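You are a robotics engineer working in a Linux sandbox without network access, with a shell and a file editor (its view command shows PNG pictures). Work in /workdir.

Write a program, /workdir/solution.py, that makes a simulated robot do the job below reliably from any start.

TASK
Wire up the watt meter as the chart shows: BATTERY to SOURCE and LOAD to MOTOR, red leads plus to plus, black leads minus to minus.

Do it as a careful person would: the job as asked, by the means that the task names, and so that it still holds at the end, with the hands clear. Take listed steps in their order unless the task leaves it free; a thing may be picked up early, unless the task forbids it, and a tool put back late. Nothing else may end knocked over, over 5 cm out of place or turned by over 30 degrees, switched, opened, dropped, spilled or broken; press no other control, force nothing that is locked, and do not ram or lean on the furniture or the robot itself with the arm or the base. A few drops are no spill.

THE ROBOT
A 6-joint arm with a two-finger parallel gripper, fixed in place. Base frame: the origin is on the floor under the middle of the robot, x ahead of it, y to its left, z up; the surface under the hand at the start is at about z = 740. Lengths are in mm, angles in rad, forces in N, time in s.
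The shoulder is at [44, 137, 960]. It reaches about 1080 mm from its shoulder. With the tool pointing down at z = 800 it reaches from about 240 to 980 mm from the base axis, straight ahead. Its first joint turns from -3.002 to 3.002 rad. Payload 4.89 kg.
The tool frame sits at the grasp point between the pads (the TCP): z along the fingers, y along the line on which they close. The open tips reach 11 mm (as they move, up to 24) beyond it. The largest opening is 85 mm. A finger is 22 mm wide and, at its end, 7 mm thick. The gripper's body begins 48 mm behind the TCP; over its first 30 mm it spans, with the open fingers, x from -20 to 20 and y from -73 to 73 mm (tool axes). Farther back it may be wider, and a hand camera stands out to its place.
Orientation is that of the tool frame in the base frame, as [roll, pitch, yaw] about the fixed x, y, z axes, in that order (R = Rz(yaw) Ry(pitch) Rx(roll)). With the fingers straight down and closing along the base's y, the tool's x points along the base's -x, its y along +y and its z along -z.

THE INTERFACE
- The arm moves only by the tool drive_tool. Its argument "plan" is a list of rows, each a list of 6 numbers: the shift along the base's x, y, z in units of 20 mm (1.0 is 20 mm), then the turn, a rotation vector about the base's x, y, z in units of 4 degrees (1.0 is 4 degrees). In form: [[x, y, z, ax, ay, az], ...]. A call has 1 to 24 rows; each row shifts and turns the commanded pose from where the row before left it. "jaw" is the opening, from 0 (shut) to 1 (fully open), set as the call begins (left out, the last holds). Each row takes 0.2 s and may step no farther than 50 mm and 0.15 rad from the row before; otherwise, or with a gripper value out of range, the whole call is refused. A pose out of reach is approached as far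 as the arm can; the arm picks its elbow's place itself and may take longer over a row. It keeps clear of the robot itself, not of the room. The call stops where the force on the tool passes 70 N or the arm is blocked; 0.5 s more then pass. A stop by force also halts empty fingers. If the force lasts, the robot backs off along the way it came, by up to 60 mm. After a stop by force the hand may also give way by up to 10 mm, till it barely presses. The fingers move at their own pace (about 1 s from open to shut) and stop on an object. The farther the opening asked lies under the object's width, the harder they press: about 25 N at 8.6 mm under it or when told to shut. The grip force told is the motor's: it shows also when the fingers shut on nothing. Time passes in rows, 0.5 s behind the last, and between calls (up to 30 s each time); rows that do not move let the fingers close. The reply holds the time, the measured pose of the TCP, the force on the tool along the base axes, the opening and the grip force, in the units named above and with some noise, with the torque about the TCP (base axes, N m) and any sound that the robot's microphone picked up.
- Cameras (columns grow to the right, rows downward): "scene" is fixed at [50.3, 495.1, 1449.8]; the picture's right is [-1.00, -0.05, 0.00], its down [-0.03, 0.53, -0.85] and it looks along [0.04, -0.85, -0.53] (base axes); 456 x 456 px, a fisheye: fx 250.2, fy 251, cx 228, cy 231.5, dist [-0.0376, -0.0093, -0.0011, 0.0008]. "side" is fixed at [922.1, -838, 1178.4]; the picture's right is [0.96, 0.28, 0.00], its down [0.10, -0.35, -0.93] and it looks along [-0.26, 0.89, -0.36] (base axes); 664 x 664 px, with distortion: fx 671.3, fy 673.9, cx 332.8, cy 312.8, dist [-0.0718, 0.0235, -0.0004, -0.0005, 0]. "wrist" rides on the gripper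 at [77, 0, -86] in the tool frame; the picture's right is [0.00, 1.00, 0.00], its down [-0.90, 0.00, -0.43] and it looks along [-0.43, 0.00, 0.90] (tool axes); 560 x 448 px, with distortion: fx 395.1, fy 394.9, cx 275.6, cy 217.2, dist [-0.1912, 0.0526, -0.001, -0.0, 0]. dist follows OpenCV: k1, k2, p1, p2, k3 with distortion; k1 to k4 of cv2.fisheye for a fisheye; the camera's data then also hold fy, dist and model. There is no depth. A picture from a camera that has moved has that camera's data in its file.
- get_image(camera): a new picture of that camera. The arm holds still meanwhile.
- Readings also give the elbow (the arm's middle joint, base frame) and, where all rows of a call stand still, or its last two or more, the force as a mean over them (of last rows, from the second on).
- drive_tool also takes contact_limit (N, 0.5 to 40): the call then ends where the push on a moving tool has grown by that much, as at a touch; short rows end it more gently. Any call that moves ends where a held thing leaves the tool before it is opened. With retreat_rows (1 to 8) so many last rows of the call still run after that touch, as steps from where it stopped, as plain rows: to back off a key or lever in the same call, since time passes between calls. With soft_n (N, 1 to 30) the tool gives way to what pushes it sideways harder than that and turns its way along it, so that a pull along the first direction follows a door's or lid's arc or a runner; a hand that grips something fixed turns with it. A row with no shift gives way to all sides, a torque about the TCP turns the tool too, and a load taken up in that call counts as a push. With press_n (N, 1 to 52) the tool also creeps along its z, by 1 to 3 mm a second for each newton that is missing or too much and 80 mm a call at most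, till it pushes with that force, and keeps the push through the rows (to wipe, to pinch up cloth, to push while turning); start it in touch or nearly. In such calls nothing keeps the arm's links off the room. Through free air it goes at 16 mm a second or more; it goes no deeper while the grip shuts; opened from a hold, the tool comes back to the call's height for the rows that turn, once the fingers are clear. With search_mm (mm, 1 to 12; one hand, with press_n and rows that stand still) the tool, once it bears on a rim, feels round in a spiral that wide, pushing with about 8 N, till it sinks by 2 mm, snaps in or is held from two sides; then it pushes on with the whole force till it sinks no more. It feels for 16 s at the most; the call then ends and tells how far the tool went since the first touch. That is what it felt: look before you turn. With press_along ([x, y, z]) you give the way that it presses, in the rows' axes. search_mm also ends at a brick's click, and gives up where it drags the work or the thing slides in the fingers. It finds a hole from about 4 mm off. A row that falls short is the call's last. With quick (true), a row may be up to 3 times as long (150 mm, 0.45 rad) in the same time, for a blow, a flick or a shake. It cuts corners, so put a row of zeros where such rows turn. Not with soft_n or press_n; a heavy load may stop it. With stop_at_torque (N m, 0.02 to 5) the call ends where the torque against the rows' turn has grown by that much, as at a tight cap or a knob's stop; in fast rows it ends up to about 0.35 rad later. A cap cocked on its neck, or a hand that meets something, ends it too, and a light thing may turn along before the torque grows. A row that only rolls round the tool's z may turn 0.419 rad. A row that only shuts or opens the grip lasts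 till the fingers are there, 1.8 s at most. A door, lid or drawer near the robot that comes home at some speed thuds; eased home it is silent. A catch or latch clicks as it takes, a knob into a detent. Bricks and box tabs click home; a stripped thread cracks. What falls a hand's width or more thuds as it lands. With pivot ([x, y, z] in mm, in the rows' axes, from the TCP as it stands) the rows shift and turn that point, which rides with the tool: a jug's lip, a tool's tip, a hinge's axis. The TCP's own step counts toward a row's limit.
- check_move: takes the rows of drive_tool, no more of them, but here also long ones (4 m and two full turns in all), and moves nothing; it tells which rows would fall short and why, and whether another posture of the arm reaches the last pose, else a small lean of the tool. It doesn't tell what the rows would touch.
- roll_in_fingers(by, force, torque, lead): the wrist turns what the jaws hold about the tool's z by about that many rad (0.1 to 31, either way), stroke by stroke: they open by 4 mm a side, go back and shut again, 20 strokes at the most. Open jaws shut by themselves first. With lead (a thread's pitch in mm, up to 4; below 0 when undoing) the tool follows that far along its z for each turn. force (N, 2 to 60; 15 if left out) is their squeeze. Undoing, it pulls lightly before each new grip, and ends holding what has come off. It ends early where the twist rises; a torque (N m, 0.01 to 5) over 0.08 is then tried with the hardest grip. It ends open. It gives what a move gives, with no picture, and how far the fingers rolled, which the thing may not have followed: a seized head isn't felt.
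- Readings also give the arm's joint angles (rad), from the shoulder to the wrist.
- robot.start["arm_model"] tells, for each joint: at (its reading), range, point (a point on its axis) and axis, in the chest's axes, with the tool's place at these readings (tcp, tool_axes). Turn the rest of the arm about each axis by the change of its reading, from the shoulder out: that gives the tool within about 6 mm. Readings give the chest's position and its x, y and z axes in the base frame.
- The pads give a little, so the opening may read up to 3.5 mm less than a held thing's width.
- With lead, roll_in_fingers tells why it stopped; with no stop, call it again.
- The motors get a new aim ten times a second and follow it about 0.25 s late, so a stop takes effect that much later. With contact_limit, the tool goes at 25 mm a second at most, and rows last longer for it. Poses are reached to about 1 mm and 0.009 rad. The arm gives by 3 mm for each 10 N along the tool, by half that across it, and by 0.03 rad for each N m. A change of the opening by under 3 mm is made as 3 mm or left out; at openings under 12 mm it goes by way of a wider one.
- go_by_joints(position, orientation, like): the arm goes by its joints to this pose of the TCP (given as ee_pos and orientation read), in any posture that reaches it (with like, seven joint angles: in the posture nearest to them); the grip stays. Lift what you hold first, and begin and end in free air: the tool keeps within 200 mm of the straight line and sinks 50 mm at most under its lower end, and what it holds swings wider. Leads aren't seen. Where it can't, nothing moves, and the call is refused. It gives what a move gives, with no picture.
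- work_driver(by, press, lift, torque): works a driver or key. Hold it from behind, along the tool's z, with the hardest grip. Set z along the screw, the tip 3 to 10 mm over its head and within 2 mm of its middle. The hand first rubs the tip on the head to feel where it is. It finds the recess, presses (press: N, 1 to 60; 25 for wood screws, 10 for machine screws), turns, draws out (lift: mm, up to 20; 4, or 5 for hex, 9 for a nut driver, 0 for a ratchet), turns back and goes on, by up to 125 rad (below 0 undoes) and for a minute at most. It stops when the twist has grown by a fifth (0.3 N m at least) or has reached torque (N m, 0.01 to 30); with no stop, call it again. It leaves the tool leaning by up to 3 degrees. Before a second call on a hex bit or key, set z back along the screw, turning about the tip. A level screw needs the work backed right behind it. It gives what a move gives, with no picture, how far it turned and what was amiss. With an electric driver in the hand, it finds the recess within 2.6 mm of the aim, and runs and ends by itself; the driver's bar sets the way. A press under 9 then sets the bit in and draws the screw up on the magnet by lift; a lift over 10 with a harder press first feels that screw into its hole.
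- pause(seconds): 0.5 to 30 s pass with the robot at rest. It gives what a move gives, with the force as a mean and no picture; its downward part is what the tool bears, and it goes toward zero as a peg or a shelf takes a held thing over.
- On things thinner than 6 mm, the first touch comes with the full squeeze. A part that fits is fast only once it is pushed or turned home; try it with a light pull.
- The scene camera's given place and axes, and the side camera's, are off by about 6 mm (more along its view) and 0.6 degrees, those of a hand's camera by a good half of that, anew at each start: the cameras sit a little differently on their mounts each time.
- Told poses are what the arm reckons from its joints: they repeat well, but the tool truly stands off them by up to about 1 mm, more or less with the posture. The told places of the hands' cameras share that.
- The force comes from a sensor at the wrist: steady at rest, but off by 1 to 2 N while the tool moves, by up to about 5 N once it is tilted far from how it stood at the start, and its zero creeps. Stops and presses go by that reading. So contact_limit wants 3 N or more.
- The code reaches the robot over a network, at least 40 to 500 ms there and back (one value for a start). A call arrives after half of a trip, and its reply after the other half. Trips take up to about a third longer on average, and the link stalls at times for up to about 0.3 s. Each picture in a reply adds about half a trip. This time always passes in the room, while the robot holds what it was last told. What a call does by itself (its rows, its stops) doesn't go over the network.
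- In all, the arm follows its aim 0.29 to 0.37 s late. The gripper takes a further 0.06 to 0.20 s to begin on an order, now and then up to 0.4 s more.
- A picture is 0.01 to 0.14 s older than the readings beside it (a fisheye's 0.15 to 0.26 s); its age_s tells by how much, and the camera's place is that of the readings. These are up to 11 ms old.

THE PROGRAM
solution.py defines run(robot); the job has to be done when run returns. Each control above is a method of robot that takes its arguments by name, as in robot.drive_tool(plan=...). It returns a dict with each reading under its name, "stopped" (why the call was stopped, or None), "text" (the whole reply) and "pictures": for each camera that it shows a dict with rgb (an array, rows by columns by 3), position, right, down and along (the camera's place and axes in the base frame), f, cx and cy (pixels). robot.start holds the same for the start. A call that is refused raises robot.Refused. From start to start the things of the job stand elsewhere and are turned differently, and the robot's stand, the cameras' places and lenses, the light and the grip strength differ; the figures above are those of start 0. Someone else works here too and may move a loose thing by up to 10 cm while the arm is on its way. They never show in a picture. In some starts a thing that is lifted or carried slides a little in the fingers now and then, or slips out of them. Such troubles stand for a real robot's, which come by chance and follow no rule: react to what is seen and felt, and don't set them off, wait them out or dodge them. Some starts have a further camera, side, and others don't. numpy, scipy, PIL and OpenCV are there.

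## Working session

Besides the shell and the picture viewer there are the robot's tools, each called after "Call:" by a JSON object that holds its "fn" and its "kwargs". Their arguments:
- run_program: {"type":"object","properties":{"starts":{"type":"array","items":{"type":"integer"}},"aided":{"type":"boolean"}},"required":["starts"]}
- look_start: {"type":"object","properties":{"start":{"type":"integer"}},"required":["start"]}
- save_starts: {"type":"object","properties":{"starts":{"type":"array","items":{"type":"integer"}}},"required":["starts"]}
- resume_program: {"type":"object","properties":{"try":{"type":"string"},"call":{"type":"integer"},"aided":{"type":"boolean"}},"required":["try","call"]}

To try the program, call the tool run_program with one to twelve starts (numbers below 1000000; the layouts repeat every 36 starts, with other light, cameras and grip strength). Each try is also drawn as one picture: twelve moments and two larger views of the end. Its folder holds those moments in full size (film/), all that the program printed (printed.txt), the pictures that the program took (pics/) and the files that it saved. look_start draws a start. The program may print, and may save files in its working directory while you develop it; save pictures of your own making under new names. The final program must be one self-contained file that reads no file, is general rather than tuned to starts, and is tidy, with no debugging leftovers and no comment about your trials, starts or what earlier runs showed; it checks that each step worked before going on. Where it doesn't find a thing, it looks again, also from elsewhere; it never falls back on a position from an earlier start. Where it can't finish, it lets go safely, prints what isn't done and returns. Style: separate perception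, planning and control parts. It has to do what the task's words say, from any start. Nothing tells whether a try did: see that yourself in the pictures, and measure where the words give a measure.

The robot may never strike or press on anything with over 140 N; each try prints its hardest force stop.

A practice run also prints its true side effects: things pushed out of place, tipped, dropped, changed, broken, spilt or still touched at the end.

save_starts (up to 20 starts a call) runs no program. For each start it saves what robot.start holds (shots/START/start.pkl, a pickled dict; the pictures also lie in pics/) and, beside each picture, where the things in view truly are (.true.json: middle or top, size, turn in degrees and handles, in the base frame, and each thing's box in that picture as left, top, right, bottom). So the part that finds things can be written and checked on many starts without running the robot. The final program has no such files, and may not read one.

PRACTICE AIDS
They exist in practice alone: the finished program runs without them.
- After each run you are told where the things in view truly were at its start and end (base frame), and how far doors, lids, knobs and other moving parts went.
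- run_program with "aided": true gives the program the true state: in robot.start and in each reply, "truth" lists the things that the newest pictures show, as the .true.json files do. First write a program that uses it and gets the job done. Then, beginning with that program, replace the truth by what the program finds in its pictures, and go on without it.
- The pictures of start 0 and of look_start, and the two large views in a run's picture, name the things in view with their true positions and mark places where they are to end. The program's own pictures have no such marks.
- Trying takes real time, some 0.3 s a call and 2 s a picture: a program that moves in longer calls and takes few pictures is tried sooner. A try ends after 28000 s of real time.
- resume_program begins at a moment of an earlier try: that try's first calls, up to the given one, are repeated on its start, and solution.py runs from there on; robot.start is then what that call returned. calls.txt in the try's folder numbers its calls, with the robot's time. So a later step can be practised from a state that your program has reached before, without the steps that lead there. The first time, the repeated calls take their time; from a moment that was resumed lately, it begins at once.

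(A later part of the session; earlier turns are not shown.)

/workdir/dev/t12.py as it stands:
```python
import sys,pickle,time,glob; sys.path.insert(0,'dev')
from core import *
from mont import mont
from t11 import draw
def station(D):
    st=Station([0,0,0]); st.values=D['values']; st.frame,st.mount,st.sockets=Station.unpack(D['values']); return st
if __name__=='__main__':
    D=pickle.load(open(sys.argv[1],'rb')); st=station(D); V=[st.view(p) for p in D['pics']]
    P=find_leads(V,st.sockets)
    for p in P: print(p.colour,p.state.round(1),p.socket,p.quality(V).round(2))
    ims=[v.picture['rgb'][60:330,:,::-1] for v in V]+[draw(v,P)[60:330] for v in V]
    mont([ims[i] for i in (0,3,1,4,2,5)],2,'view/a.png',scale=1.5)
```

```bash
cd /workdir; cat src/40_plan.py src/50_arm.py
```

```text
# ======================================================================================
# Planning: grasps
# ======================================================================================

TILT = 10.0          # keeps the knuckles off the boxes
GRIP_DEPTH = 20.0    # a held plug's axis crosses the tool's z this far beyond the TCP
HOVER = 65.0         # how far above a grasp the hand comes in and leaves
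ROLLS = (0, 8, 16, 24)    # leaning towards the robot lengthens its reach
HAND_BODY = [((-22, -55, -80), (22, 55, -32)), ((-42, -42, -220), (42, 42, -80)), ((40, -35, -125), (105, 35, -62))]


@dataclass
class Balls:
    """Things in the way, as centres and radii."""
    centres: np.ndarray
    radii: np.ndarray

    @classmethod
    def filling(cls, boxes):
        cells = [grid(*(np.linspace(low, high, int(high - low) // 8 + 1) for low, high in zip(*box))) for box in boxes]
        return cls(np.vstack([points.reshape(-1, 3) for points in cells]), np.zeros(1))

    @classmethod
    def along_leads(cls, plugs):
        along = np.arange(2, PLUG_LENGTH, 3)
        centres, radii = [[0, 0, -1e3]], [0]
        for plug in plugs:
            cable = np.vstack([plug.cable, (plug.cable[1:] + plug.cable[:-1]) / 2])
            centres += [*plug.at(along), *cable]
            radii += [*plug_radius(along), *[CABLE_RADIUS] * len(cable)]
        return cls(np.array(centres, float), np.array(radii, float))

    def cover(self, plug):
        """Whether one of them lies on the plug or hangs over it."""
        offsets = self.centres[:, None] - plug.at(np.arange(2, 47, 4))
        return bool(np.any((np.linalg.norm(offsets[..., :2], axis=2) < 5) & (offsets[..., 2] > 2)))


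SOLIDS = Balls.filling(BOXES)


@dataclass(frozen=True)
class Grasp:
    along: float = 33.0      # the middle of the pads, from the pin's tip; beyond the tail it is on the cable
    opening: float = 24.0
    aside: float = 0.0       # the lead's offset from the middle between the open fingers
    roll: float = 0.0

    def pose(self, plug):
        point, heading, pitch = plug.place_at(self.along)
        axes = hand_axes(heading, TILT + pitch, self.roll)
        return Pose(point - axes @ [0, self.aside, GRIP_DEPTH], axes)

    def room(self, plug, balls, shift=0):
        """Least distance between the hand, with the gap between its fingers, and the balls."""
        fingers = [(low * (1, 0, 1) - high * Y, high) for low, high in hand_boxes(self.opening) if low[1] > 0]
        local = self.pose(plug).shifted(shift).inverse @ balls.centres
        beyond = np.array([np.maximum(low - local, local - high) for low, high in np.array(fingers + HAND_BODY)])
        return (np.linalg.norm(np.maximum(beyond, 0), axis=2) + np.minimum(beyond.max(2), 0) - balls.radii).min()

    def cost(self, plug, leads, shift=0):
        if self.room(plug, SOLIDS, shift) < 2:
            return np.inf
        oddness = abs(self.along - 33) / (3 if self.along < PLUG_LENGTH else 15) + abs(self.aside) / 3
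        return oddness + (24 - self.opening) / 3 + self.roll / 8 + 3 * max(0, 3 - self.room(plug, leads, shift))


LOOSE_GRASPS = [Grasp(along, opening, aside)
                for along in (33, 30, 37) for opening, aside in ((24, 0), (24, 3), (24, -3), (18, 0))]
SEATED_GRASPS = [Grasp(opening=20, roll=roll) for roll in ROLLS]
CABLE_GRASPS = [Grasp(along, 20) for along in (75, 90, 110, 135)]


def aiming_pose(held, tip, roll):
    """The tool's pose that puts the tip of a held plug (tool frame) there, pointing into the boxes.

    One picture tells the plug's pitch only roughly, so a small one is left as it is.  The pose errs
    towards a raised tip, since a plug that points down jams in its socket.
    """
    _, pitch = angles_of(hand_axes(0, TILT) @ held.axis)
    sure_pitch = pitch - np.clip(pitch, -0.7, 3.3)
    axes = hand_axes(0, TILT + np.clip(0.7 - sure_pitch, -5, 15), roll)
    return Pose(tip - axes @ held.tip, axes)


# ======================================================================================
# Planning: what to do next
# ======================================================================================

OTHER_END = {one: other for pair in CHART for one, other in (pair, pair[::-1])}
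HOME_DEPTH = 13.3    # a pin that is seen to stick in less deep hasn't snapped in


@dataclass
class Step:
    """Grasps a lead and draws it by shift; then takes its plug to the socket, if one is given."""
    plug: Plug
    grasp: Grasp
    shift: np.ndarray
    socket: str
    cost: float

    def poses(self):
        """Above the grasp, the grasp itself, and where the drawing ends."""
        pose = self.grasp.pose(self.plug)
        return pose @ Pose(-HOVER * Z), pose, pose.shifted(self.shift)

    def likeness(self, other):
        """How much of a repetition this step would be after the other."""
        if self.socket != other.socket or not self.plug.overlaps(other.plug):
            return 0
        return 1 + (self.grasp == other.grasp) + (np.linalg.norm(self.shift - other.shift) < 30)


def is_home(plug):
    return plug.socket is not None and plug.tip[1] > HOME_DEPTH


def open_connections(plugs):
    """The connections of the chart that aren't made."""
    made = {(plug.socket, plug.partner.socket) for plug in plugs
            if plug.partner and is_home(plug) and is_home(plug.partner)}
    return [pair for pair in CHART if pair not in made]


def socket_for(plug, plugs):
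    """Where a plug belongs, or None while that can't be told."""
    partner = plug.partner
    taken = {other.socket for other in plugs if other is not plug}
    if partner is None:
        return plug.socket
    if partner.socket:
        return None if OTHER_END[partner.socket] in taken else OTHER_END[partner.socket]
    if plug.socket and OTHER_END[plug.socket] not in taken:
        return plug.socket
    pairs = [pair for pair in CHART if colour_of(pair[0]) == plug.colour and not taken & set(pair)]
    if not pairs:
        return None
    others = [other.middle[0] for other in plugs if other.colour == plug.colour and other not in (plug, partner)]
    left_lead = (plug.middle[0] + partner.middle[0]) / 2 < (np.mean(others) if others else 0)
    left_end = np.cross(plug.axis + partner.axis, plug.middle - partner.middle)[2] > 0
    return pairs[0 if left_lead else -1][0 if left_end else 1]


def order_cost(plug, socket, plugs):
    """Finish a lead before the next is begun, and so that no loose plug ends up under a lead's arch."""
    if plug.partner.socket:
        return -8
    here, there = SOCKETS[socket], SOCKETS[OTHER_END[socket]]
    sweep = np.radians(range(0, 181, 10))
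    arch = np.c_[(here + there) / 2 + (here - there) / 2 * np.cos(sweep), -45 - 80 * np.sin(sweep)]
    buried = sum(np.linalg.norm(arch - other.middle[:2], axis=1).min() < 25
                 for other in plugs if not other.socket and other not in (plug, plug.partner))
    enclosed = next(name for name, x in SOCKETS.items() if min(here, there) < x < max(here, there))
    outer_end = abs(SOCKETS[enclosed] - here) < abs(SOCKETS[enclosed] - there)
    beside_arch = any(other.socket == enclosed for other in plugs)
    return 2 * buried + outer_end * (25 if beside_arch else 2) + abs(plug.state[3]) / 40 - plug.middle[1] / 40


def has_slack(plug, grasp, shift):
    """Whether the cable lets the grasped point go that far from a seated other end."""
    if not (plug.partner and plug.partner.socket):
        return True
    point, heading, _ = plug.place_at(grasp.along)
    span = point + shift - 20 * direction(heading) - plug.partner.at(PLUG_LENGTH + 20)
    return np.linalg.norm(span) + 50 < CABLE_LENGTH + PLUG_LENGTH - grasp.along


def drag_steps(plug, plugs, cost):
    """Ways to pull a plug into the open by its cable."""
    leads = Balls.along_leads([other for other in plugs if other is not plug])
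    others = Balls.along_leads([other for other in plugs if other not in (plug, plug.partner)])
    efforts = {grasp: grasp.cost(plug, leads) for grasp in CABLE_GRASPS}
    for angle, length in itertools.product(range(-90, 91, 30), (35, 55, 80, 110)):
        shift = -length * direction(plug.state[3] + angle)
        moved = Plug(plug.colour, plug.state + np.r_[shift, 0, 0])
        if abs(moved.middle[0]) > 260 or moved.middle[1] < -220 or Grasp().room(moved, SOLIDS) < 5:
            continue
        outcome = length / 40 + 4 * others.cover(moved) + 0.8 * max(0, 15 - Grasp().room(moved, others))
        if plug.partner and plug.partner.socket:    # a sharply bent cable springs back
            outcome += max(0, 80 - abs(moved.middle[0] - plug.partner.middle[0])) / 4
        for grasp, effort in efforts.items():
            if has_slack(plug, grasp, shift) and grasp.room(plug, SOLIDS, shift) > 2:
                brushing = max(0, 3 - min(grasp.room(plug, others, part * shift) for part in (0.3, 0.6, 1)))
                yield Step(plug, grasp, shift, None, cost + effort + outcome + brushing)


def steps_for(plug, plugs):
    socket = socket_for(plug, plugs)
    leads = Balls.along_leads([other for other in plugs if other is not plug])
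    if plug.socket:
        if socket and not (socket == plug.socket and is_home(plug)):
            shift, cost = (0 * Y, -10) if socket == plug.socket else (-30 * Y, 40)
            yield from (Step(plug, grasp, shift, socket, cost + grasp.cost(plug, leads)) for grasp in SEATED_GRASPS)
    elif socket:
        cost, covered = order_cost(plug, socket, plugs), leads.cover(plug)
        shift = 3 * Z - 25 * covered * direction(plug.state[3])
        for grasp in LOOSE_GRASPS:
            trouble = covered * (4 + max(0, 3 - grasp.room(plug, leads, shift)))
            yield Step(plug, grasp, shift, socket, cost + trouble + grasp.cost(plug, leads))
        yield from drag_steps(plug, plugs, cost + 9)
    else:
        yield from drag_steps(plug, plugs, 50)


def possible_steps(plugs, tried):
    """The ways to go on, the most promising first; what was tried before counts less."""
    steps = [step for plug in plugs for step in steps_for(plug, plugs)]
    for step in steps:
        step.cost += 5 * sum(step.likeness(earlier) for earlier in tried)
    return sorted((step for step in steps if step.cost < 100), key=lambda step: step.cost)


# ======================================================================================
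# Control: the arm
# ======================================================================================

class Arm:
    """Moves the tool and takes pictures; poses and forces are in the frame that is set."""

    def __init__(self, robot):
        self.robot, self.reading, self.frame = robot, robot.start, Pose()
        self.camera = self.pose.inverse @ View(robot.start["pictures"]["wrist"]).pose
        self.snapped = False

    @property
    def pose(self):
        axes = Rotation.from_euler("xyz", self.reading["orientation"]).as_matrix()
        return self.frame.inverse @ Pose(np.array(self.reading["ee_pos"], float), axes)

    @property
    def force(self):
        return np.array(self.reading["force"], float) @ self.frame.R

    @property
    def opening(self):
        return self.reading["grip_width"]

    def picture(self):
        """A picture of the hand camera, with the corners of the fingers that it shows."""
        fingers = [self.frame @ self.pose @ corners(box) for box in hand_boxes(self.opening)]
        return dict(self.robot.get_image(camera="wrist")["pictures"]["wrist"], fingers=fingers)

    def rows(self, poses, step=40.0, turn_step=0.12):
        rows = []
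        for start, end in zip([self.pose, *poses], poses):
            shift, spin = (self.frame @ start).way_to(self.frame @ end)
            count = int(max(np.linalg.norm(shift) / step, np.linalg.norm(spin) / turn_step)) + 1
            rows += [(np.r_[shift / 20, np.degrees(spin) / 4] / count).tolist()] * count
        return rows

    def can_reach(self, *poses, margin=10.0):
        base = self.frame.inverse.p
        farther = [pose.shifted(margin * unit((pose.p - base) * (1, 1, 0))) for pose in poses]
        return not self.robot.check_move(plan=self.rows(farther, 500, 1.0)).get("would fall short")

    def drive(self, rows, **options):
        """Runs the rows; False if something stopped them."""
        for first in range(0, len(rows), 24):
            self.reading = self.robot.drive_tool(plan=rows[first:first + 24], **options)
            self.snapped |= "snap" in str(self.reading.get("heard"))
            if self.reading["stopped"]:
                return False
        return True

    def go(self, *poses, step=40.0, **options):
        """Goes through the poses in straight lines and comes to rest; True if the last one was reached."""
        if not self.drive(self.rows([*poses, poses[-1]], step), **options):
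            return False
        shift, spin = self.pose.way_to(poses[-1])
        return np.linalg.norm(shift) < 8 and np.linalg.norm(spin) < 0.06

    def shift(self, by, step=40.0, **options):
        return self.drive(self.rows([self.pose.shifted(by)], step), **options)

    def swing(self, pivot, rotation):
        """Turns the tool about a point."""
        turned = Pose(pivot + rotation @ (self.pose.p - pivot), rotation @ self.pose.R)
        return self.drive(self.rows([turned], turn_step=0.02))

    def set_jaws(self, opening):
        self.drive([[0.0] * 6], jaw=min(opening / 85, 1.0))

    def looking_from(self, place, heading=0.0, tilt=0.0, roll=0.0):
        axes = hand_axes(heading, tilt, roll)
        return Pose(np.asarray(place, float) - axes @ self.camera.p, axes)

    def looking_at(self, target, distance, heading=0.0, tilt=0.0):
        line_of_sight = hand_axes(heading, tilt) @ self.camera.R @ Z
        return self.looking_from(target - distance * line_of_sight, heading, tilt)
```

```bash
cd /workdir; cat src/60_job.py; cat dev/hook.py dev/inject.py dev/ev.py dev/t15.py dev/build.sh
```

```text
# ======================================================================================
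# Control: the job
# ======================================================================================

SEARCH_AZIMUTHS = (0, 35, 70, 35, 0, -35, -70)
SOCKET_LOOKS = ((-110, 330, -15, 10), (-175, 210, 30, 15), (-110, 210, -35, 15), (0, 200, 0, 25),
                (90, 210, 35, 15), (150, 210, -35, 20))            # x looked at, distance, heading, tilt
SURVEY_LOOKS = ((-180, -155, 420, -12, 0), (-45, -155, 420, -12, 3), (90, -155, 420, -12, 10))
FURTHER_LOOKS = ((-200, -290, 360, -12, 0), (-40, -290, 360, -12, 0), (120, -290, 360, -12, 10))
CARRY_HEIGHT = 60.0
STANDOFF = 58.0      # of a held pin from its socket, while it is looked at
GIVE = 0.3           # mm that the arm yields per N
WIGGLE = ((X, 3), (X, -6), (X, 3), (Z, 2), (Z, -4), (Z, 2))
MOST_STEPS = 32


class Setback(Exception):
    """A step didn't work out; a new look tells how to go on."""


class Job:
    def __init__(self, robot):
        self.robot, self.arm, self.station = robot, Arm(robot), None
        self.open = CHART     # the connections not yet seen to be made
        self.tried = []       # earlier steps
        self.trail = []       # poses that a held plug has come through

    # ---- looking

    def look(self):
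        return self.station.view(self.arm.picture())

    def meter_guesses(self):
        for picture in sorted(self.robot.start["pictures"].values(), key=lambda picture: -picture["f"]):
            yield find_meter(View(picture))
        for azimuth in SEARCH_AZIMUTHS:
            self.arm.frame = Pose()
            self.arm.go(Pose(turn(Z, azimuth) @ [560, 0, 1110], hand_axes(azimuth - 90, 10)))
            yield find_meter(View(self.arm.picture()))

    def measure_station(self):
        arm = self.arm
        for guess in filter(lambda place: place is not None, self.meter_guesses()):
            arm.frame = bench_frame(guess)
            arm.go(arm.looking_from([0, -170, 420]))
            view = View(arm.picture())
            place = find_meter(view)
            place = find_socket_row(view, guess if place is None else place)
            if place is None:
                continue
            self.station = Station(place)
            self.station.add(view.picture)
            for x, distance, heading, tilt in SOCKET_LOOKS:
                arm.frame = self.station.frame
                arm.go(arm.looking_at(x * X + SOCKET_HEIGHT * Z, distance, heading, tilt))
                self.station.add(arm.picture())
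            arm.frame = self.station.frame
            if self.station.is_measured():
                return True
        return False

    def survey(self, aside):
        """The plugs, from a row of views; from a second row as well if a lead isn't seen whole."""
        arm, views = self.arm, []
        for looks in (SURVEY_LOOKS, FURTHER_LOOKS):
            for *place, tilt, roll in sorted(looks, reverse=bool(arm.pose.p[0] > -45)):
                arm.go(arm.looking_from(place + aside * X, 0, tilt, roll), jaw=1.0)
                views.append(self.look())
            plugs = find_leads(views, self.station.sockets)
            if sum(plug.partner is not None for plug in plugs) == len(SOCKETS):
                break
        self.open = open_connections(plugs)
        return plugs

    def plug_below(self, plug):
        """The plug under the hand, as a close picture shows it."""
        view = self.look()
        if plug.middle[2] < PLUG_RADIUS + 2 and abs(plug.state[4]) < 6:
            plug = Plug(plug.colour, plug.state * (1, 1, 0, 1, 0) + (0, 0, PLUG_RADIUS, 0, 0))
        seen = plug.fitted([view], leeway=(15, 15, 0.3, 40, 1))
        if seen.quality([view])[0] < 0.3 or np.linalg.norm(seen.tip - plug.tip) > 8:
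            raise Setback("the plug has moved")
        return seen

    def held_plug(self, expected):
        """The plug in the fingers, in the tool frame, as a new picture shows it."""
        view, pose = self.look(), self.arm.pose
        plug = expected.seen_from(pose.inverse).fitted([view], leeway=(6, 6, 1.5, 4, 20))
        if min(plug.quality([view])) < 0.2:
            raise Setback("the plug isn't seen in the fingers")
        return plug.seen_from(pose)

    # ---- handling

    def travel(self, *poses, **options):
        if not self.arm.go(*poses, **options):
            raise Setback(self.arm.reading["stopped"] or "a pose is out of reach")

    def holds_plug(self):
        return 8.5 < self.arm.opening < 13.5

    def check_hold(self):
        if not self.holds_plug():
            raise Setback("the fingers don't hold the plug alone")

    def hover(self, step):
        self.travel(step.poses()[0], jaw=step.grasp.opening / 85)

    def take_hold(self, pose):
        arm = self.arm
        self.travel(pose @ Pose(-55 * Z), step=15)
        self.travel(pose @ Pose(-10 * Z), step=5, contact_limit=5)
        arm.go(pose @ Pose(1.5 * Z), step=1.2, contact_limit=3)
        if (pose.inverse @ arm.pose).p[2] < -3:
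            raise Setback("something lies under the fingers")
        arm.set_jaws(0)
        arm.snapped = False

    def pick_up(self, step):
        """Returns the plug in the tool frame."""
        self.hover(step)
        plug = step.plug if step.plug.socket else self.plug_below(step.plug)
        self.take_hold(step.grasp.pose(plug))
        self.check_hold()
        held = plug.seen_from(self.arm.pose)
        return Plug.pointing(held.colour, held.tip * (1, 0, 1), unit(held.axis * (1, 0, 1)))

    def carry_to(self, pose):
        self.trail.append(self.arm.pose)
        self.travel(pose, step=12, contact_limit=8)
        self.check_hold()

    def pull_out(self, shift):
        self.travel(self.arm.pose.shifted(shift), step=2, contact_limit=35)
        self.check_hold()

    def carry(self, held, socket):
        """Brings the held plug in front of the socket; returns the roll with which the arm reaches it."""
        arm = self.arm
        ends = {roll: aiming_pose(held, socket + PIN * Y, roll) for roll in ROLLS}
        roll = next((roll for roll, end in ends.items() if arm.can_reach(end, end @ Pose(-HOVER * Z))), ROLLS[-1])
        middle = arm.pose @ held.middle
        ahead = aiming_pose(held, socket - STANDOFF * Y, roll)
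        self.carry_to(arm.pose.shifted([0, min(0, -60 - middle[1]), CARRY_HEIGHT - middle[2]]))
        self.carry_to(ahead.shifted((CARRY_HEIGHT - SOCKET_HEIGHT) * Z))
        self.carry_to(ahead)
        self.trail.append(arm.pose)
        return roll

    def insert(self, held, socket, roll):
        """Sets the pin into the hole; returns the plug as it then sits in the fingers."""
        arm = self.arm
        for rise in (0.8, 3.5, -2, 6):
            held = self.held_plug(held)
            aim = socket + rise * Z
            self.travel(aiming_pose(held, aim - 7 * Y, roll), step=5, contact_limit=8)
            self.check_hold()
            arm.go(aiming_pose(held, aim + 8 * Y, roll), step=1.2, contact_limit=12)
            self.check_hold()
            if (arm.pose @ held.tip)[1] > 4:
                self.trail.clear()
                return held
            self.travel(aiming_pose(held, socket - STANDOFF * Y, roll), step=12)
        raise Setback("the pin doesn't find the hole")

    def pushing_moves(self, held, socket):
        """Pushes bit by bit, up to a light and then up to a firm force, with a wiggle at each."""
        arm = self.arm
        for limit in (18, 32):
            while -arm.force[1] < limit and (arm.pose @ held.tip)[1] < PIN + 2:
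                yield arm.shift(2 * Y, step=1.1)
            for axis, angle in WIGGLE:
                yield arm.swing(socket, turn(axis, angle))

    def push_home(self, held, socket):
        arm, moves = self.arm, self.pushing_moves(held, socket)
        while not arm.snapped and self.holds_plug() and next(moves, False):
            pass
        arm.shift(GIVE * min(arm.force[1], 0) * Y)
        if not arm.snapped:
            raise Setback("the plug hasn't snapped in")

    def plug_in(self, step):
        socket = self.station.sockets[step.socket]
        held = self.pick_up(step)
        if step.plug.socket != step.socket:
            if step.plug.socket:
                self.pull_out(step.shift)
            else:
                self.carry_to(self.arm.pose.shifted(step.shift))
            held = self.insert(held, socket, self.carry(held, socket))
        self.push_home(held, socket)

    def drag(self, step):
        arm = self.arm
        self.hover(step)
        self.take_hold(step.grasp.pose(step.plug))
        if not 1 < arm.opening < 6:
            raise Setback("the fingers don't hold the cable alone")
        self.travel(arm.pose.shifted(2 * Z), arm.pose.shifted(step.shift + 2 * Z), step=5, contact_limit=5)

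    def let_go(self):
        """Opens the fingers and lifts the hand; a plug that is still in the air is first put back."""
        arm = self.arm
        if self.trail and arm.opening > 2:
            arm.go(*reversed(self.trail), step=12, contact_limit=8)
        self.trail.clear()
        arm.set_jaws(max(22, arm.opening + 4))
        above = arm.pose @ Pose(np.clip(arm.pose.p[2] - 125, -HOVER, 0) * Z)
        arm.go(above, step=5, contact_limit=8)
        if arm.reading["stopped"]:
            arm.set_jaws(16)    # slips a cable off the knuckles
            arm.go(above, step=5, contact_limit=20)

    # ---- the whole

    def next_step(self):
        """Looks, if need be from several places, until a step is found or the job is seen to be done."""
        for aside in (0, 45, -45):
            plugs = self.survey(aside)
            if not self.open:
                return None
            for step in possible_steps(plugs, self.tried):
                if self.arm.can_reach(*step.poses()):
                    return step
        return None

    def do(self, step):
        name = step.socket or f"dragging a {step.plug.colour} plug clear"
        self.tried.append(step)
        try:
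            if step.socket:
                self.plug_in(step)
            else:
                self.drag(step)
            print(f"{name}: done")
        except (Setback, self.robot.Refused) as trouble:
            print(f"{name}: {trouble}")
        finally:
            self.let_go()

    def wire_up(self):
        if not self.measure_station():
            print("The meter and its sockets weren't found.")
            return
        while (step := self.next_step()) and len(self.tried) < MOST_STEPS:
            self.do(step)


def run(robot):
    job = Job(robot)
    try:
        job.wire_up()
    except robot.Refused as refusal:
        print(f"The robot refused a move: {refusal}")
    for one, other in job.open:
        print(f"Not done: the {colour_of(one)} lead from {one} to {other}.")
    if not job.open:
        print("All four leads are plugged in as the chart shows.")

# ---------------- development logging ----------------
import pickle, time, builtins
np.set_printoptions(suppress=True,precision=1,linewidth=220)
LOG=None; CALLS=[0]
def log(*a):
    global LOG
    LOG=LOG or open('log.txt','w'); builtins.print(*a,file=LOG); LOG.flush()
def print(*a):
    log('##',*a)
    if not str(a[0]).endswith('done') and 'Not done' in a[0] or 'All four' in a[0]: builtins.print(*a)
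class Spy:
    def __init__(s,r): s.r=r; s.start=r.start; s.truth=None; s.Refused=r.Refused
    def __getattr__(s,k):
        def f(**kw):
            CALLS[0]+=1; r=getattr(s.r,k)(**kw)
            if k=='get_image': s.truth=r.get('truth')
            return r
        return f
_drive=Arm.drive
def drive(s,rows,**o):
    r=_drive(s,rows,**o); l=s.reading
    if s.pose.p[2]<130 or l['stopped']:
        log('   c%d'%CALLS[0],'t',l['t'],s.pose.p,'F',s.force,'w',l['grip_width'],l['grasp_force'],o or '',(l['stopped'] or '').replace('the force on the tool','F')[:90],l.get('heard',''))
    return r
Arm.drive=drive
def desc(p): return f"{p.colour[0]}{p.state}{p.socket or ''}"
_fl=find_leads; NS=[0]
def find_leads(views,sockets):
    t=time.process_time(); P=_fl(views,sockets); NS[0]+=1
    pickle.dump(dict(values=JOB[0].station.values,pics=[v.picture for v in views],truth=JOB[0].arm.robot.truth),open('s%02d.pkl'%NS[0],'wb'))
    log('SURVEY',NS[0],'call',CALLS[0],'cpu %.1f'%(time.process_time()-t),len(P),'plugs; seated',[(p.socket[0]+p.socket[-1],round(float(p.tip[1]),1),round(float(p.quality(views)[0]),2)) for p in P if p.socket],'unpaired',sum(p.partner is None for p in P))
    return P
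_do=Job.do
def do(s,st):
    B=Balls.along_leads([p for p in LAST[0] if p is not st.plug])
    log('STEP',desc(st.plug),'->',st.socket or 'DRAG %s'%st.shift,tuple(vars(st.grasp).values()),'cost %.1f room %.1f'%(st.cost,st.grasp.room(st.plug,B)),'covered',B.cover(st.plug),'call',CALLS[0]); return _do(s,st)
Job.do=do
_ps=possible_steps; LAST=[0]
def possible_steps(plugs,*a):
    LAST[0]=plugs; t=time.process_time(); r=_ps(plugs,*a); log('   plan cpu %.1f'%(time.process_time()-t),len(r)); return r
_hp=Job.held_plug; NH=[0]
def held_plug(s,e):
    _look=s.look
    def look():
        v=_look(); NH[0]+=1; pickle.dump(dict(values=s.station.values,pic=v.picture,pose=(s.arm.pose.p,s.arm.pose.R),exp=(e.colour,e.state),truth=s.arm.robot.truth),open('h%02d.pkl'%NH[0],'wb')); return v
    s.look=look
    try: h=_hp(s,e)
    finally: del s.look
    R=hand_axes(0,TILT)
    log('   held',NH[0],'tip',R@h.tip,'expected',R@e.tip,'angles',angles_of(R@h.axis)); return h
Job.held_plug=held_plug
_init=Job.__init__; JOB=[0]
def init(s,r): _init(s,Spy(r)); JOB[0]=s
Job.__init__=init
_ms=Job.measure_station
def ms(s):
    r=_ms(s)
    if r: log('STATION',s.station.values[:7],s.station.values[7:10]*1000,'res %.2f'%(np.abs(s.station.misfit(s.station.values)[:-31]).mean()*.7))
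    return r
Job.measure_station=ms
_sw=Arm.swing
def sw(s,*a):
    log('   WIGGLE'); return _sw(s,*a)
Arm.swing=sw

# ---------------- fault injection ----------------
RNG=[None]; FAULT=[None]; LEFT=[4]
_plug_in=Job.plug_in
def plug_in(s,step):
    if RNG[0] is None: RNG[0]=np.random.default_rng(int(s.robot.start['pictures']['wrist']['rgb'].sum()))
    r=RNG[0]; FAULT[0]=None
    if LEFT[0] and not step.plug.socket and r.random()<0.55:
        FAULT[0]=r.choice(['shallow','drop','drop','wrong','wrong']); LEFT[0]-=1
        if FAULT[0]=='wrong':
            taken={p.socket for p in LAST[0]}; ps=step.plug.partner.socket
            c=[n for n in SOCKETS if colour_of(n)==step.plug.colour and n not in taken and n!=step.socket and (not ps or abs(SOCKETS[n]-SOCKETS[ps])<150)]
            if c: step.socket=str(r.choice(c))
        log('## FAULT',FAULT[0],step.socket)
    return _plug_in(s,step)
Job.plug_in=plug_in
_ph=Job.push_home
def push_home(s,*a):
    if FAULT[0]=='shallow': return
    return _ph(s,*a)
Job.push_home=push_home
_tr=Job.travel
def travel(s,*poses,**o):
    if FAULT[0]=='drop' and len(s.trail)==3:
        a=s.arm.pose; sh,sp=a.way_to(poses[0]); k=RNG[0].uniform(0.2,1)
        _tr(s,Pose(a.p+k*sh,Rotation.from_rotvec(k*sp).as_matrix()@a.R),**o); s.arm.set_jaws(24); s.arm.set_jaws(0); FAULT[0]=None; return
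    return _tr(s,*poses,**o)
Job.travel=travel
import sys,pickle,glob,re; sys.path.insert(0,'dev')
from core import *
from t12 import station
for d in sorted(glob.glob('runs/%s_*'%sys.argv[1]),key=lambda d:int(d.split('start')[1])):
    L=open(d+'/log.txt').read().split('\n'); fs=sorted(glob.glob(d+'/s[0-9]*.pkl')); res='?'
    if fs:
        D=pickle.load(open(fs[-1],'rb')); st=station(D)
        if D['truth']:
            T=[st.frame.inverse@t['centre'] for t in D['truth'] if 'plug' in t['name']]
            n=[min(SOCKETS,key=lambda k:abs(SOCKETS[k]-t[0])) if t[2]>30 and t[1]>-30 else None for t in T]
            ok=len(T)==8 and all(n[i] and OTHER_END[n[i]]==n[i+1] for i in range(0,8,2))
            res=('PAIRS OK' if ok else 'BAD')+' depth %.1f..%.1f'%(min(t[1] for t in T)+28,max(t[1] for t in T)+28)
    F=[-float(m.group(1)) for l in L for m in [re.search(r'F \[ *[-\d.]+ +([-\d.]+) ',l)] if m]
    snapF=[]
    for i,l in enumerate(L):
        if l.rstrip().endswith('snap'): snapF.append(-float(re.search(r'F \[ *[-\d.]+ +([-\d.]+) ',L[i-1] if 'F [' in L[i-1] else L[i-2]).group(1)))
    g=[float(m.group(1)) for l in L for m in [re.search(r' w 1[12]\.\d ([\d.]+)',l)] if m]
    rooms=[float(re.search(r'room ([-\d.]+)',l).group(1)) for l in L if l.startswith('STEP') and 'room' in l]
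    print(d[5:],res,'| steps',len(rooms),'minroom',min(rooms,default=0),'covered',sum('covered True' in l for l in L),'| grip %.0f'%np.median(g or [0]),'presnap',[round(f) for f in snapF],'maxF',max(F,default=0),'wig',sum('WIGGLE' in l for l in L),'drags',sum('DRAG' in l for l in L),'looks',sum(l.startswith('   held') for l in L),'| short',sum(1 for l in L if l.startswith('SURVEY') and (' 8 plugs' not in l or 'unpaired 0' not in l)))
    for l in L:
        if l.startswith('##') and not l.endswith(': done') and 'All four' not in l: print('      ',l[:150])
import sys,pickle; sys.path.insert(0,'dev')
from core import *
from t12 import station
np.set_printoptions(suppress=True,precision=2,linewidth=200)
def truth_plugs(D,st):
    out=[]
    for t in D['truth']:
        if 'plug' in t['name']: out.append((t['name'],st.frame.inverse@t['centre'],t))
    return out
if __name__=='__main__':
  for f in sys.argv[1:]:
    D=pickle.load(open(f,'rb')); st=station(D); V=[st.view(p) for p in D['pics']]
    for n,c,t in truth_plugs(D,st): print(n,c,t.get('turn'))
    for v in V:
        for g in plug_guesses(v,'black'):
            p=g.fitted(V); print('  guess',g.state,g.quality([v]),'->',p.state,p.quality(V))
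        print()
#!/bin/bash
# build.sh [extra dev files...]: concatenates the parts into solution.py
cd /workdir; cat src/*.py > dev/core.py; cat dev/core.py "$@" > solution.py; python3 -m py_compile solution.py
```

```bash
cd /workdir; dev/build.sh dev/hook.py dev/inject.py; python3 dev/t15.py runs/016_start23/s11.pkl 2>&1 | cut -c1-200 | head -60
```

```text
red banana plug [-194.89   -8.97   38.01] None
red banana plug [-62.66  -9.75  38.01] None
black banana plug [-156.71   -9.     38.01] None
black banana plug [  0.96 -46.56   9.01] None
red banana plug [ 21.48 -24.65   6.01] None
red banana plug [155.83  -9.17  38.01] None
black banana plug [61.79 -9.82 38.01] None
black banana plug [193.31  -9.9   38.01] None
  guess [  3. -52.   6.  20.   0.] [0.61 0.76] -> [  2.94 -52.56  10.25  19.38  -3.75] [0.55 0.83]
  guess [ 369. -175.    6. -180.    0.] [0.33 0.2 ] -> [ 370.25 -175.75    5.25 -183.12    1.25] [0.32 0.21]
  guess [ 294. -139.    6.  -20.    0.] [0.27 0.29] -> [ 295.92 -138.1     1.25  -22.5    -8.75] [0.34 0.38]
  guess [ 372. -193.    6. -172.    0.] [0.2  0.45] -> [ 371.9  -192.26    7.25 -176.38    2.5 ] [0.2  0.47]
  guess [ 369. -178.    6.  -12.    0.] [0.16 0.49] -> [ 370.1  -180.02    6.25  -11.38   -5.62] [0.16 0.47]
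  guess [ 336. -241.    6.  -12.    0.] [0.22 0.39] -> [ 336.16 -240.27    6.     -5.75    7.5 ] [0.23 0.43]
  guess [ 336. -172.    6. -180.    0.] [0.3  0.25] -> [ 336.25 -172.      5.25 -180.     -3.12] [0.31 0.3 ]

  guess [  3. -52.   6.  20.   0.] [0.52 0.75] -> [  2.94 -52.56  10.25  19.38  -3.75] [0.55 0.83]

  guess [  6. -55.   6.  20.   0.] [0.28 0.73] -> [  2.92 -52.4   10.    19.38  -3.75] [0.55 0.82]
  guess [  0. -49.   6.  12.   0.] [0.23 0.43] -> [  3.03 -52.44  10.    19.5   -3.75] [0.55 0.83]
```

Call:
{"fn": "run_program", "kwargs": {"starts": [26,27,31,32,33,34,35,18], "aided": true}}

```text
start 26: the program ran to its end; ended at 778 s after 388 calls; force stops 0; side effects: none; picture: runs/017_start26/film.png
truly, at the start (base frame, mm): red test lead middle [507.0, -58.0, 743.0]; red banana plug middle [528.0, 26.0, 746.0], turned -36.0 degrees; red banana plug middle [578.0, -11.0, 746.0], turned -36.0 degrees; black test lead middle [648.0, -122.0, 743.0]; black banana plug middle [649.0, -36.0, 746.0], turned -22.0 degrees; black banana plug middle [706.0, -59.0, 746.0], turned -21.0 degrees; red test lead middle [674.0, -193.0, 744.0]; red banana plug middle [728.0, -127.0, 746.0], turned -59.0 degrees; red banana plug middle [757.0, -175.0, 746.0], turned -59.0 degrees; black test lead middle [736.0, -268.0, 743.0]; black banana plug middle [802.0, -212.0, 746.0], turned -71.0 degrees; black banana plug middle [823.0, -270.0, 746.0], turned -71.0 degrees; copper stator middle [470.0, 223.0, 751.0], turned -45.0 degrees; large motor bell middle [382.0, 141.0, 756.0], turned -45.0 degrees; wiring chart middle [887.0, 95.0, 873.0], turned -45.0 degrees; brass nut middle [297.0, 184.0, 747.0], turned -45.0 degrees
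truly, at the end (base frame, mm): red test lead middle [790.0, -147.0, 761.0]; red banana plug middle [868.0, -144.0, 778.0], turned -45.0 degrees; red banana plug middle [775.0, -51.0, 778.0], turned -45.0 degrees; black test lead middle [834.0, -157.0, 805.0]; black banana plug middle [801.0, -78.0, 778.0], turned -45.0 degrees; black banana plug middle [895.0, -171.0, 778.0], turned 133.0 degrees; red test lead middle [620.0, 10.0, 765.0]; red banana plug middle [714.0, 10.0, 778.0], turned -45.0 degrees; red banana plug middle [620.0, 102.0, 778.0], turned -45.0 degrees; black test lead middle [676.0, 32.0, 779.0]; black banana plug middle [648.0, 76.0, 778.0], turned 136.0 degrees; black banana plug middle [741.0, -17.0, 778.0], turned -46.0 degrees; large motor bell middle [382.0, 141.0, 756.0], turned -45.0 degrees; brass nut middle [297.0, 184.0, 747.0], turned -45.0 degrees; copper stator middle [470.0, 223.0, 751.0], turned -45.0 degrees; burnt stator middle [233.0, 262.0, 751.0], turned -45.0 degrees
Not done: the black lead from BATTERY - to SOURCE -.
Not done: the black lead from LOAD - to MOTOR -.

start 27: the program ran to its end; ended at 629 s after 323 calls; force stops 0; side effects: none; picture: runs/017_start27/film.png
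truly, at the start (base frame, mm): red test lead middle [595.0, -22.0, 743.0]; red banana plug middle [588.0, 64.0, 746.0], turned -17.0 degrees; red banana plug middle [647.0, 46.0, 746.0], turned -17.0 degrees; black test lead middle [702.0, -147.0, 743.0]; black banana plug middle [705.0, -61.0, 746.0], turned -23.0 degrees; black banana plug middle [762.0, -85.0, 746.0], turned -23.0 degrees; red test lead middle [773.0, -212.0, 743.0]; red banana plug middle [801.0, -131.0, 746.0], turned -40.0 degrees; red banana plug middle [848.0, -171.0, 746.0], turned -40.0 degrees; black test lead middle [837.0, -270.0, 743.0]; black banana plug middle [871.0, -191.0, 746.0], turned -44.0 degrees; black banana plug middle [916.0, -234.0, 746.0], turned -44.0 degrees
truly, at the end (base frame, mm): red test lead middle [842.0, -151.0, 766.0]; red banana plug middle [846.0, -51.0, 778.0], turned -45.0 degrees; red banana plug middle [939.0, -145.0, 778.0], turned -45.0 degrees; black test lead middle [711.0, -21.0, 768.0]; black banana plug middle [718.0, 76.0, 778.0], turned -45.0 degrees; black banana plug middle [811.0, -17.0, 778.0], turned -45.0 degrees; red test lead middle [702.0, 45.0, 782.0]; red banana plug middle [691.0, 103.0, 778.0], turned -46.0 degrees; red banana plug middle [785.0, 10.0, 778.0], turned -45.0 degrees; black test lead middle [866.0, -176.0, 768.0]; black banana plug middle [873.0, -78.0, 778.0], turned -45.0 degrees; black banana plug middle [966.0, -171.0, 778.0], turned -45.0 degrees; large motor bell middle [453.0, 141.0, 756.0], turned -45.0 degrees; copper stator middle [541.0, 223.0, 751.0], turned -45.0 degrees; wiring chart middle [957.0, 95.0, 873.0], turned -45.0 degrees; brass nut middle [368.0, 184.0, 747.0], turned -45.0 degrees
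All four leads are plugged in as the chart shows.

start 31: the program ran to its end; ended at 613 s after 358 calls; force stops 0; side effects: none; picture: runs/017_start31/film.png
truly, at the start (base frame, mm): red test lead middle [393.0, 330.0, 743.0]; red banana plug middle [342.0, 400.0, 746.0], turned 15.0 degrees; red banana plug middle [402.0, 415.0, 746.0], turned 15.0 degrees; black test lead middle [502.0, 298.0, 743.0]; black banana plug middle [448.0, 365.0, 746.0], turned 18.0 degrees; black banana plug middle [507.0, 384.0, 746.0], turned 18.0 degrees; red test lead middle [612.0, 294.0, 743.0]; red banana plug middle [566.0, 366.0, 746.0], turned 11.0 degrees; red banana plug middle [626.0, 378.0, 746.0], turned 11.0 degrees; black test lead middle [718.0, 298.0, 743.0]; black banana plug middle [698.0, 382.0, 746.0], turned -7.0 degrees; black banana plug middle [759.0, 374.0, 746.0], turned -7.0 degrees; large motor bell middle [170.0, 320.0, 756.0], turned 0.0 degrees; copper stator middle [175.0, 440.0, 751.0], turned 0.0 degrees; brass nut middle [80.0, 290.0, 747.0], turned 0.0 degrees; wiring chart middle [560.0, 643.0, 873.0], turned 0.0 degrees
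truly, at the end (base frame, mm): red test lead middle [434.0, 388.0, 767.0]; red banana plug middle [366.0, 461.0, 778.0], turned 0.0 degrees; red banana plug middle [498.0, 461.0, 778.0], turned 0.0 degrees; black test lead middle [469.0, 387.0, 768.0]; black banana plug middle [404.0, 461.0, 778.0], turned 0.0 degrees; black banana plug middle [536.0, 461.0, 778.0], turned 0.0 degrees; red test lead middle [652.0, 388.0, 768.0]; red banana plug middle [584.0, 462.0, 778.0], turned 1.0 degrees; red banana plug middle [716.0, 461.0, 778.0], turned 0.0 degrees; black test lead middle [692.0, 391.0, 762.0]; black banana plug middle [622.0, 461.0, 778.0], turned 0.0 degrees; black banana plug middle [754.0, 462.0, 778.0], turned 0.0 degrees; large motor bell middle [170.0, 320.0, 756.0], turned 0.0 degrees; copper stator middle [175.0, 440.0, 751.0], turned 0.0 degrees; wiring chart middle [560.0, 643.0, 873.0], turned 0.0 degrees; brass nut middle [80.0, 290.0, 747.0], turned 0.0 degrees
All four leads are plugged in as the chart shows.

start 32: the program ran to its end; ended at 580 s after 317 calls; force stops 0; side effects: none; picture: runs/017_start32/film.png
truly, at the start (base frame, mm): red test lead middle [651.0, -84.0, 743.0]; red banana plug middle [669.0, 0.0, 746.0], turned -33.0 degrees; red banana plug middle [721.0, -34.0, 746.0], turned -33.0 degrees; black test lead middle [709.0, -189.0, 743.0]; black banana plug middle [728.0, -105.0, 746.0], turned -34.0 degrees; black banana plug middle [780.0, -139.0, 746.0], turned -34.0 degrees; red test lead middle [814.0, -230.0, 743.0]; red banana plug middle [831.0, -146.0, 746.0], turned -32.0 degrees; red banana plug middle [883.0, -179.0, 746.0], turned -32.0 degrees; black test lead middle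 [843.0, -315.0, 743.0]; black banana plug middle [890.0, -243.0, 746.0], turned -54.0 degrees; black banana plug middle [927.0, -293.0, 746.0], turned -54.0 degrees
truly, at the end (base frame, mm): red test lead middle [645.0, 32.0, 755.0]; red banana plug middle [658.0, 121.0, 746.0], turned -34.0 degrees; red banana plug middle [727.0, 68.0, 778.0], turned -45.0 degrees; black test lead middle [747.0, -57.0, 768.0]; black banana plug middle [754.0, 41.0, 778.0], turned -45.0 degrees; black banana plug middle [847.0, -52.0, 778.0], turned -45.0 degrees; red test lead middle [877.0, -186.0, 767.0]; red banana plug middle [881.0, -87.0, 778.0], turned -45.0 degrees; red banana plug middle [974.0, -180.0, 778.0], turned -45.0 degrees; black test lead middle [901.0, -211.0, 768.0]; black banana plug middle [908.0, -113.0, 778.0], turned -45.0 degrees; black banana plug middle [1001.0, -207.0, 778.0], turned -45.0 degrees; large motor bell middle [488.0, 106.0, 756.0], turned -45.0 degrees; brass nut middle [403.0, 148.0, 747.0], turned -45.0 degrees; copper stator middle [576.0, 187.0, 751.0], turned -45.0 degrees; burnt stator middle [339.0, 226.0, 751.0], turned -45.0 degrees
Not done: the red lead from BATTERY + to SOURCE +.

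start 33: the program ran to its end; ended at 624 s after 375 calls; force stops 0; side effects: none; picture: runs/017_start33/film.png
truly, at the start (base frame, mm): red test lead middle [509.0, 227.0, 743.0]; red banana plug middle [493.0, 312.0, 746.0], turned -11.0 degrees; red banana plug middle [554.0, 300.0, 746.0], turned -11.0 degrees; black test lead middle [586.0, 307.0, 747.0]; black banana plug middle [555.0, 385.0, 746.0], turned 4.0 degrees; black banana plug middle [617.0, 389.0, 746.0], turned 4.0 degrees; red test lead middle [617.0, 315.0, 743.0]; red banana plug middle [586.0, 395.0, 746.0], turned 0.0 degrees; red banana plug middle [648.0, 395.0, 746.0], turned 0.0 degrees; black test lead middle [748.0, 320.0, 743.0]; black banana plug middle [708.0, 397.0, 746.0], turned 7.0 degrees; black banana plug middle [769.0, 404.0, 746.0], turned 7.0 degrees; copper stator middle [175.0, 440.0, 751.0], turned 0.0 degrees; leaflet middle [40.0, 639.0, 873.0], turned 0.0 degrees; large motor bell middle [170.0, 320.0, 756.0], turned 0.0 degrees; brass nut middle [80.0, 290.0, 747.0], turned 0.0 degrees
truly, at the end (base frame, mm): red test lead middle [436.0, 389.0, 770.0]; red banana plug middle [366.0, 461.0, 778.0], turned 0.0 degrees; red banana plug middle [498.0, 461.0, 778.0], turned 0.0 degrees; black test lead middle [686.0, 390.0, 767.0]; black banana plug middle [622.0, 461.0, 778.0], turned 0.0 degrees; black banana plug middle [754.0, 462.0, 778.0], turned 0.0 degrees; red test lead middle [669.0, 428.0, 769.0]; red banana plug middle [716.0, 461.0, 778.0], turned 0.0 degrees; red banana plug middle [584.0, 462.0, 778.0], turned 0.0 degrees; black test lead middle [470.0, 389.0, 763.0]; black banana plug middle [404.0, 462.0, 778.0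], turned 0.0 degrees; black banana plug middle [536.0, 462.0, 778.0], turned 1.0 degrees; large motor bell middle [170.0, 320.0, 756.0], turned 0.0 degrees; copper stator middle [175.0, 440.0, 751.0], turned 0.0 degrees; wiring chart middle [560.0, 644.0, 873.0], turned 0.0 degrees; brass nut middle [80.0, 290.0, 747.0], turned 0.0 degrees
All four leads are plugged in as the chart shows.

start 34: the program ran to its end; ended at 725 s after 432 calls; force stops 0; side effects: none; picture: runs/017_start34/film.png
truly, at the start (base frame, mm): red test lead middle [545.0, -57.0, 743.0]; red banana plug middle [543.0, 29.0, 746.0], turned -20.0 degrees; red banana plug middle [601.0, 8.0, 746.0], turned -20.0 degrees; black test lead middle [632.0, -98.0, 743.0]; black banana plug middle [671.0, -21.0, 746.0], turned -48.0 degrees; black banana plug middle [713.0, -67.0, 746.0], turned -48.0 degrees; red test lead middle [664.0, -215.0, 743.0]; red banana plug middle [672.0, -130.0, 746.0], turned -27.0 degrees; red banana plug middle [727.0, -158.0, 746.0], turned -27.0 degrees; black test lead middle [776.0, -229.0, 743.0]; black banana plug middle [826.0, -158.0, 746.0], turned -56.0 degrees; black banana plug middle [860.0, -210.0, 746.0], turned -56.0 degrees; copper stator middle [470.0, 223.0, 751.0], turned -45.0 degrees; large motor bell middle [382.0, 141.0, 756.0], turned -45.0 degrees; leaflet middle [515.0, 459.0, 873.0], turned -45.0 degrees; brass nut middle [297.0, 184.0, 747.0], turned -45.0 degrees
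truly, at the end (base frame, mm): red test lead middle [617.0, 4.0, 767.0]; red banana plug middle [621.0, 103.0, 778.0], turned -45.0 degrees; red banana plug middle [714.0, 10.0, 778.0], turned -45.0 degrees; black test lead middle [643.0, -19.0, 760.0]; black banana plug middle [648.0, 76.0, 778.0], turned -45.0 degrees; black banana plug middle [741.0, -17.0, 778.0], turned -45.0 degrees; red test lead middle [771.0, -151.0, 767.0]; red banana plug middle [775.0, -51.0, 778.0], turned -45.0 degrees; red banana plug middle [868.0, -144.0, 778.0], turned -45.0 degrees; black test lead middle [798.0, -177.0, 765.0]; black banana plug middle [802.0, -78.0, 778.0], turned -45.0 degrees; black banana plug middle [895.0, -171.0, 778.0], turned -45.0 degrees; wiring chart middle [887.0, 95.0, 873.0], turned -45.0 degrees; wing rib middle [846.0, -369.0, 758.0], turned -45.0 degrees; wing rib middle [874.0, -389.0, 758.0], turned -45.0 degrees; rib holder middle [873.0, -414.0, 746.0], turned -45.0 degrees
All four leads are plugged in as the chart shows.

start 35: the program ran to its end; ended at 650 s after 386 calls; force stops 0; side effects: none; picture: runs/017_start35/film.png
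truly, at the start (base frame, mm): red test lead middle [598.0, -92.0, 745.0]; red banana plug middle [628.0, -8.0, 746.0], turned -38.0 degrees; red banana plug middle [669.0, -52.0, 746.0], turned -38.0 degrees; black test lead middle [631.0, -150.0, 744.0]; black banana plug middle [695.0, -102.0, 746.0], turned -77.0 degrees; black banana plug middle [721.0, -154.0, 746.0], turned -74.0 degrees; red test lead middle [773.0, -215.0, 743.0]; red banana plug middle [799.0, -133.0, 746.0], turned -39.0 degrees; red banana plug middle [847.0, -172.0, 746.0], turned -39.0 degrees; black test lead middle [858.0, -326.0, 743.0]; black banana plug middle [892.0, -247.0, 746.0], turned -44.0 degrees; black banana plug middle [936.0, -290.0, 746.0], turned -44.0 degrees; large motor bell middle [453.0, 71.0, 756.0], turned -45.0 degrees; brass nut middle [368.0, 113.0, 747.0], turned -45.0 degrees; burnt stator middle [304.0, 191.0, 751.0], turned -45.0 degrees; copper stator middle [541.0, 152.0, 751.0], turned -45.0 degrees
truly, at the end (base frame, mm): red test lead middle [687.0, -67.0, 769.0]; red banana plug middle [692.0, 32.0, 778.0], turned -45.0 degrees; red banana plug middle [785.0, -61.0, 778.0], turned -45.0 degrees; black test lead middle [713.0, -78.0, 764.0]; black banana plug middle [717.0, 5.0, 778.0], turned -45.0 degrees; black banana plug middle [811.0, -88.0, 778.0], turned -45.0 degrees; red test lead middle [849.0, -217.0, 765.0]; red banana plug middle [939.0, -215.0, 778.0], turned -45.0 degrees; red banana plug middle [845.0, -122.0, 778.0], turned -45.0 degrees; black test lead middle [866.0, -246.0, 767.0]; black banana plug middle [873.0, -149.0, 778.0], turned -45.0 degrees; black banana plug middle [966.0, -242.0, 778.0], turned -45.0 degrees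; large motor bell middle [453.0, 71.0, 756.0], turned -45.0 degrees; copper stator middle [541.0, 152.0, 751.0], turned -45.0 degrees; wiring chart middle [956.0, 26.0, 873.0], turned -46.0 degrees; brass nut middle [368.0, 113.0, 747.0], turned -45.0 degrees
All four leads are plugged in as the chart shows.

start 18: the program ran to its end; ended at 664 s after 389 calls; force stops 0; side effects: none; picture: runs/017_start18/film.png
truly, at the start (base frame, mm): red test lead middle [504.0, 78.0, 743.0]; red banana plug middle [580.0, 118.0, 746.0], turned -84.0 degrees; red banana plug middle [587.0, 56.0, 746.0], turned -84.0 degrees; black test lead middle [613.0, -78.0, 743.0]; black banana plug middle [670.0, -13.0, 746.0], turned -62.0 degrees; black banana plug middle [699.0, -67.0, 746.0], turned -62.0 degrees; red test lead middle [760.0, -132.0, 743.0]; red banana plug middle [776.0, -48.0, 746.0], turned -32.0 degrees; red banana plug middle [828.0, -81.0, 746.0], turned -32.0 degrees; black test lead middle [815.0, -234.0, 743.0]; black banana plug middle [864.0, -163.0, 746.0], turned -56.0 degrees; black banana plug middle [899.0, -214.0, 746.0], turned -56.0 degrees
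truly, at the end (base frame, mm): red test lead middle [651.0, 39.0, 769.0]; red banana plug middle [656.0, 138.0, 778.0], turned -45.0 degrees; red banana plug middle [749.0, 45.0, 778.0], turned -45.0 degrees; black test lead middle [676.0, 14.0, 767.0]; black banana plug middle [682.0, 111.0, 778.0], turned -45.0 degrees; black banana plug middle [776.0, 18.0, 778.0], turned -45.0 degrees; red test lead middle [806.0, -113.0, 765.0]; red banana plug middle [810.0, -16.0, 778.0], turned -45.0 degrees; red banana plug middle [904.0, -109.0, 778.0], turned -45.0 degrees; black test lead middle [833.0, -134.0, 764.0]; black banana plug middle [930.0, -136.0, 778.0], turned -45.0 degrees; black banana plug middle [837.0, -42.0, 778.0], turned -45.0 degrees; wiring chart middle [922.0, 130.0, 873.0], turned -45.0 degrees; wing rib middle [881.0, -334.0, 758.0], turned -45.0 degrees; wing rib middle [909.0, -353.0, 758.0], turned -45.0 degrees; rib holder middle [909.0, -378.0, 746.0], turned -45.0 degrees
All four leads are plugged in as the chart shows.
```

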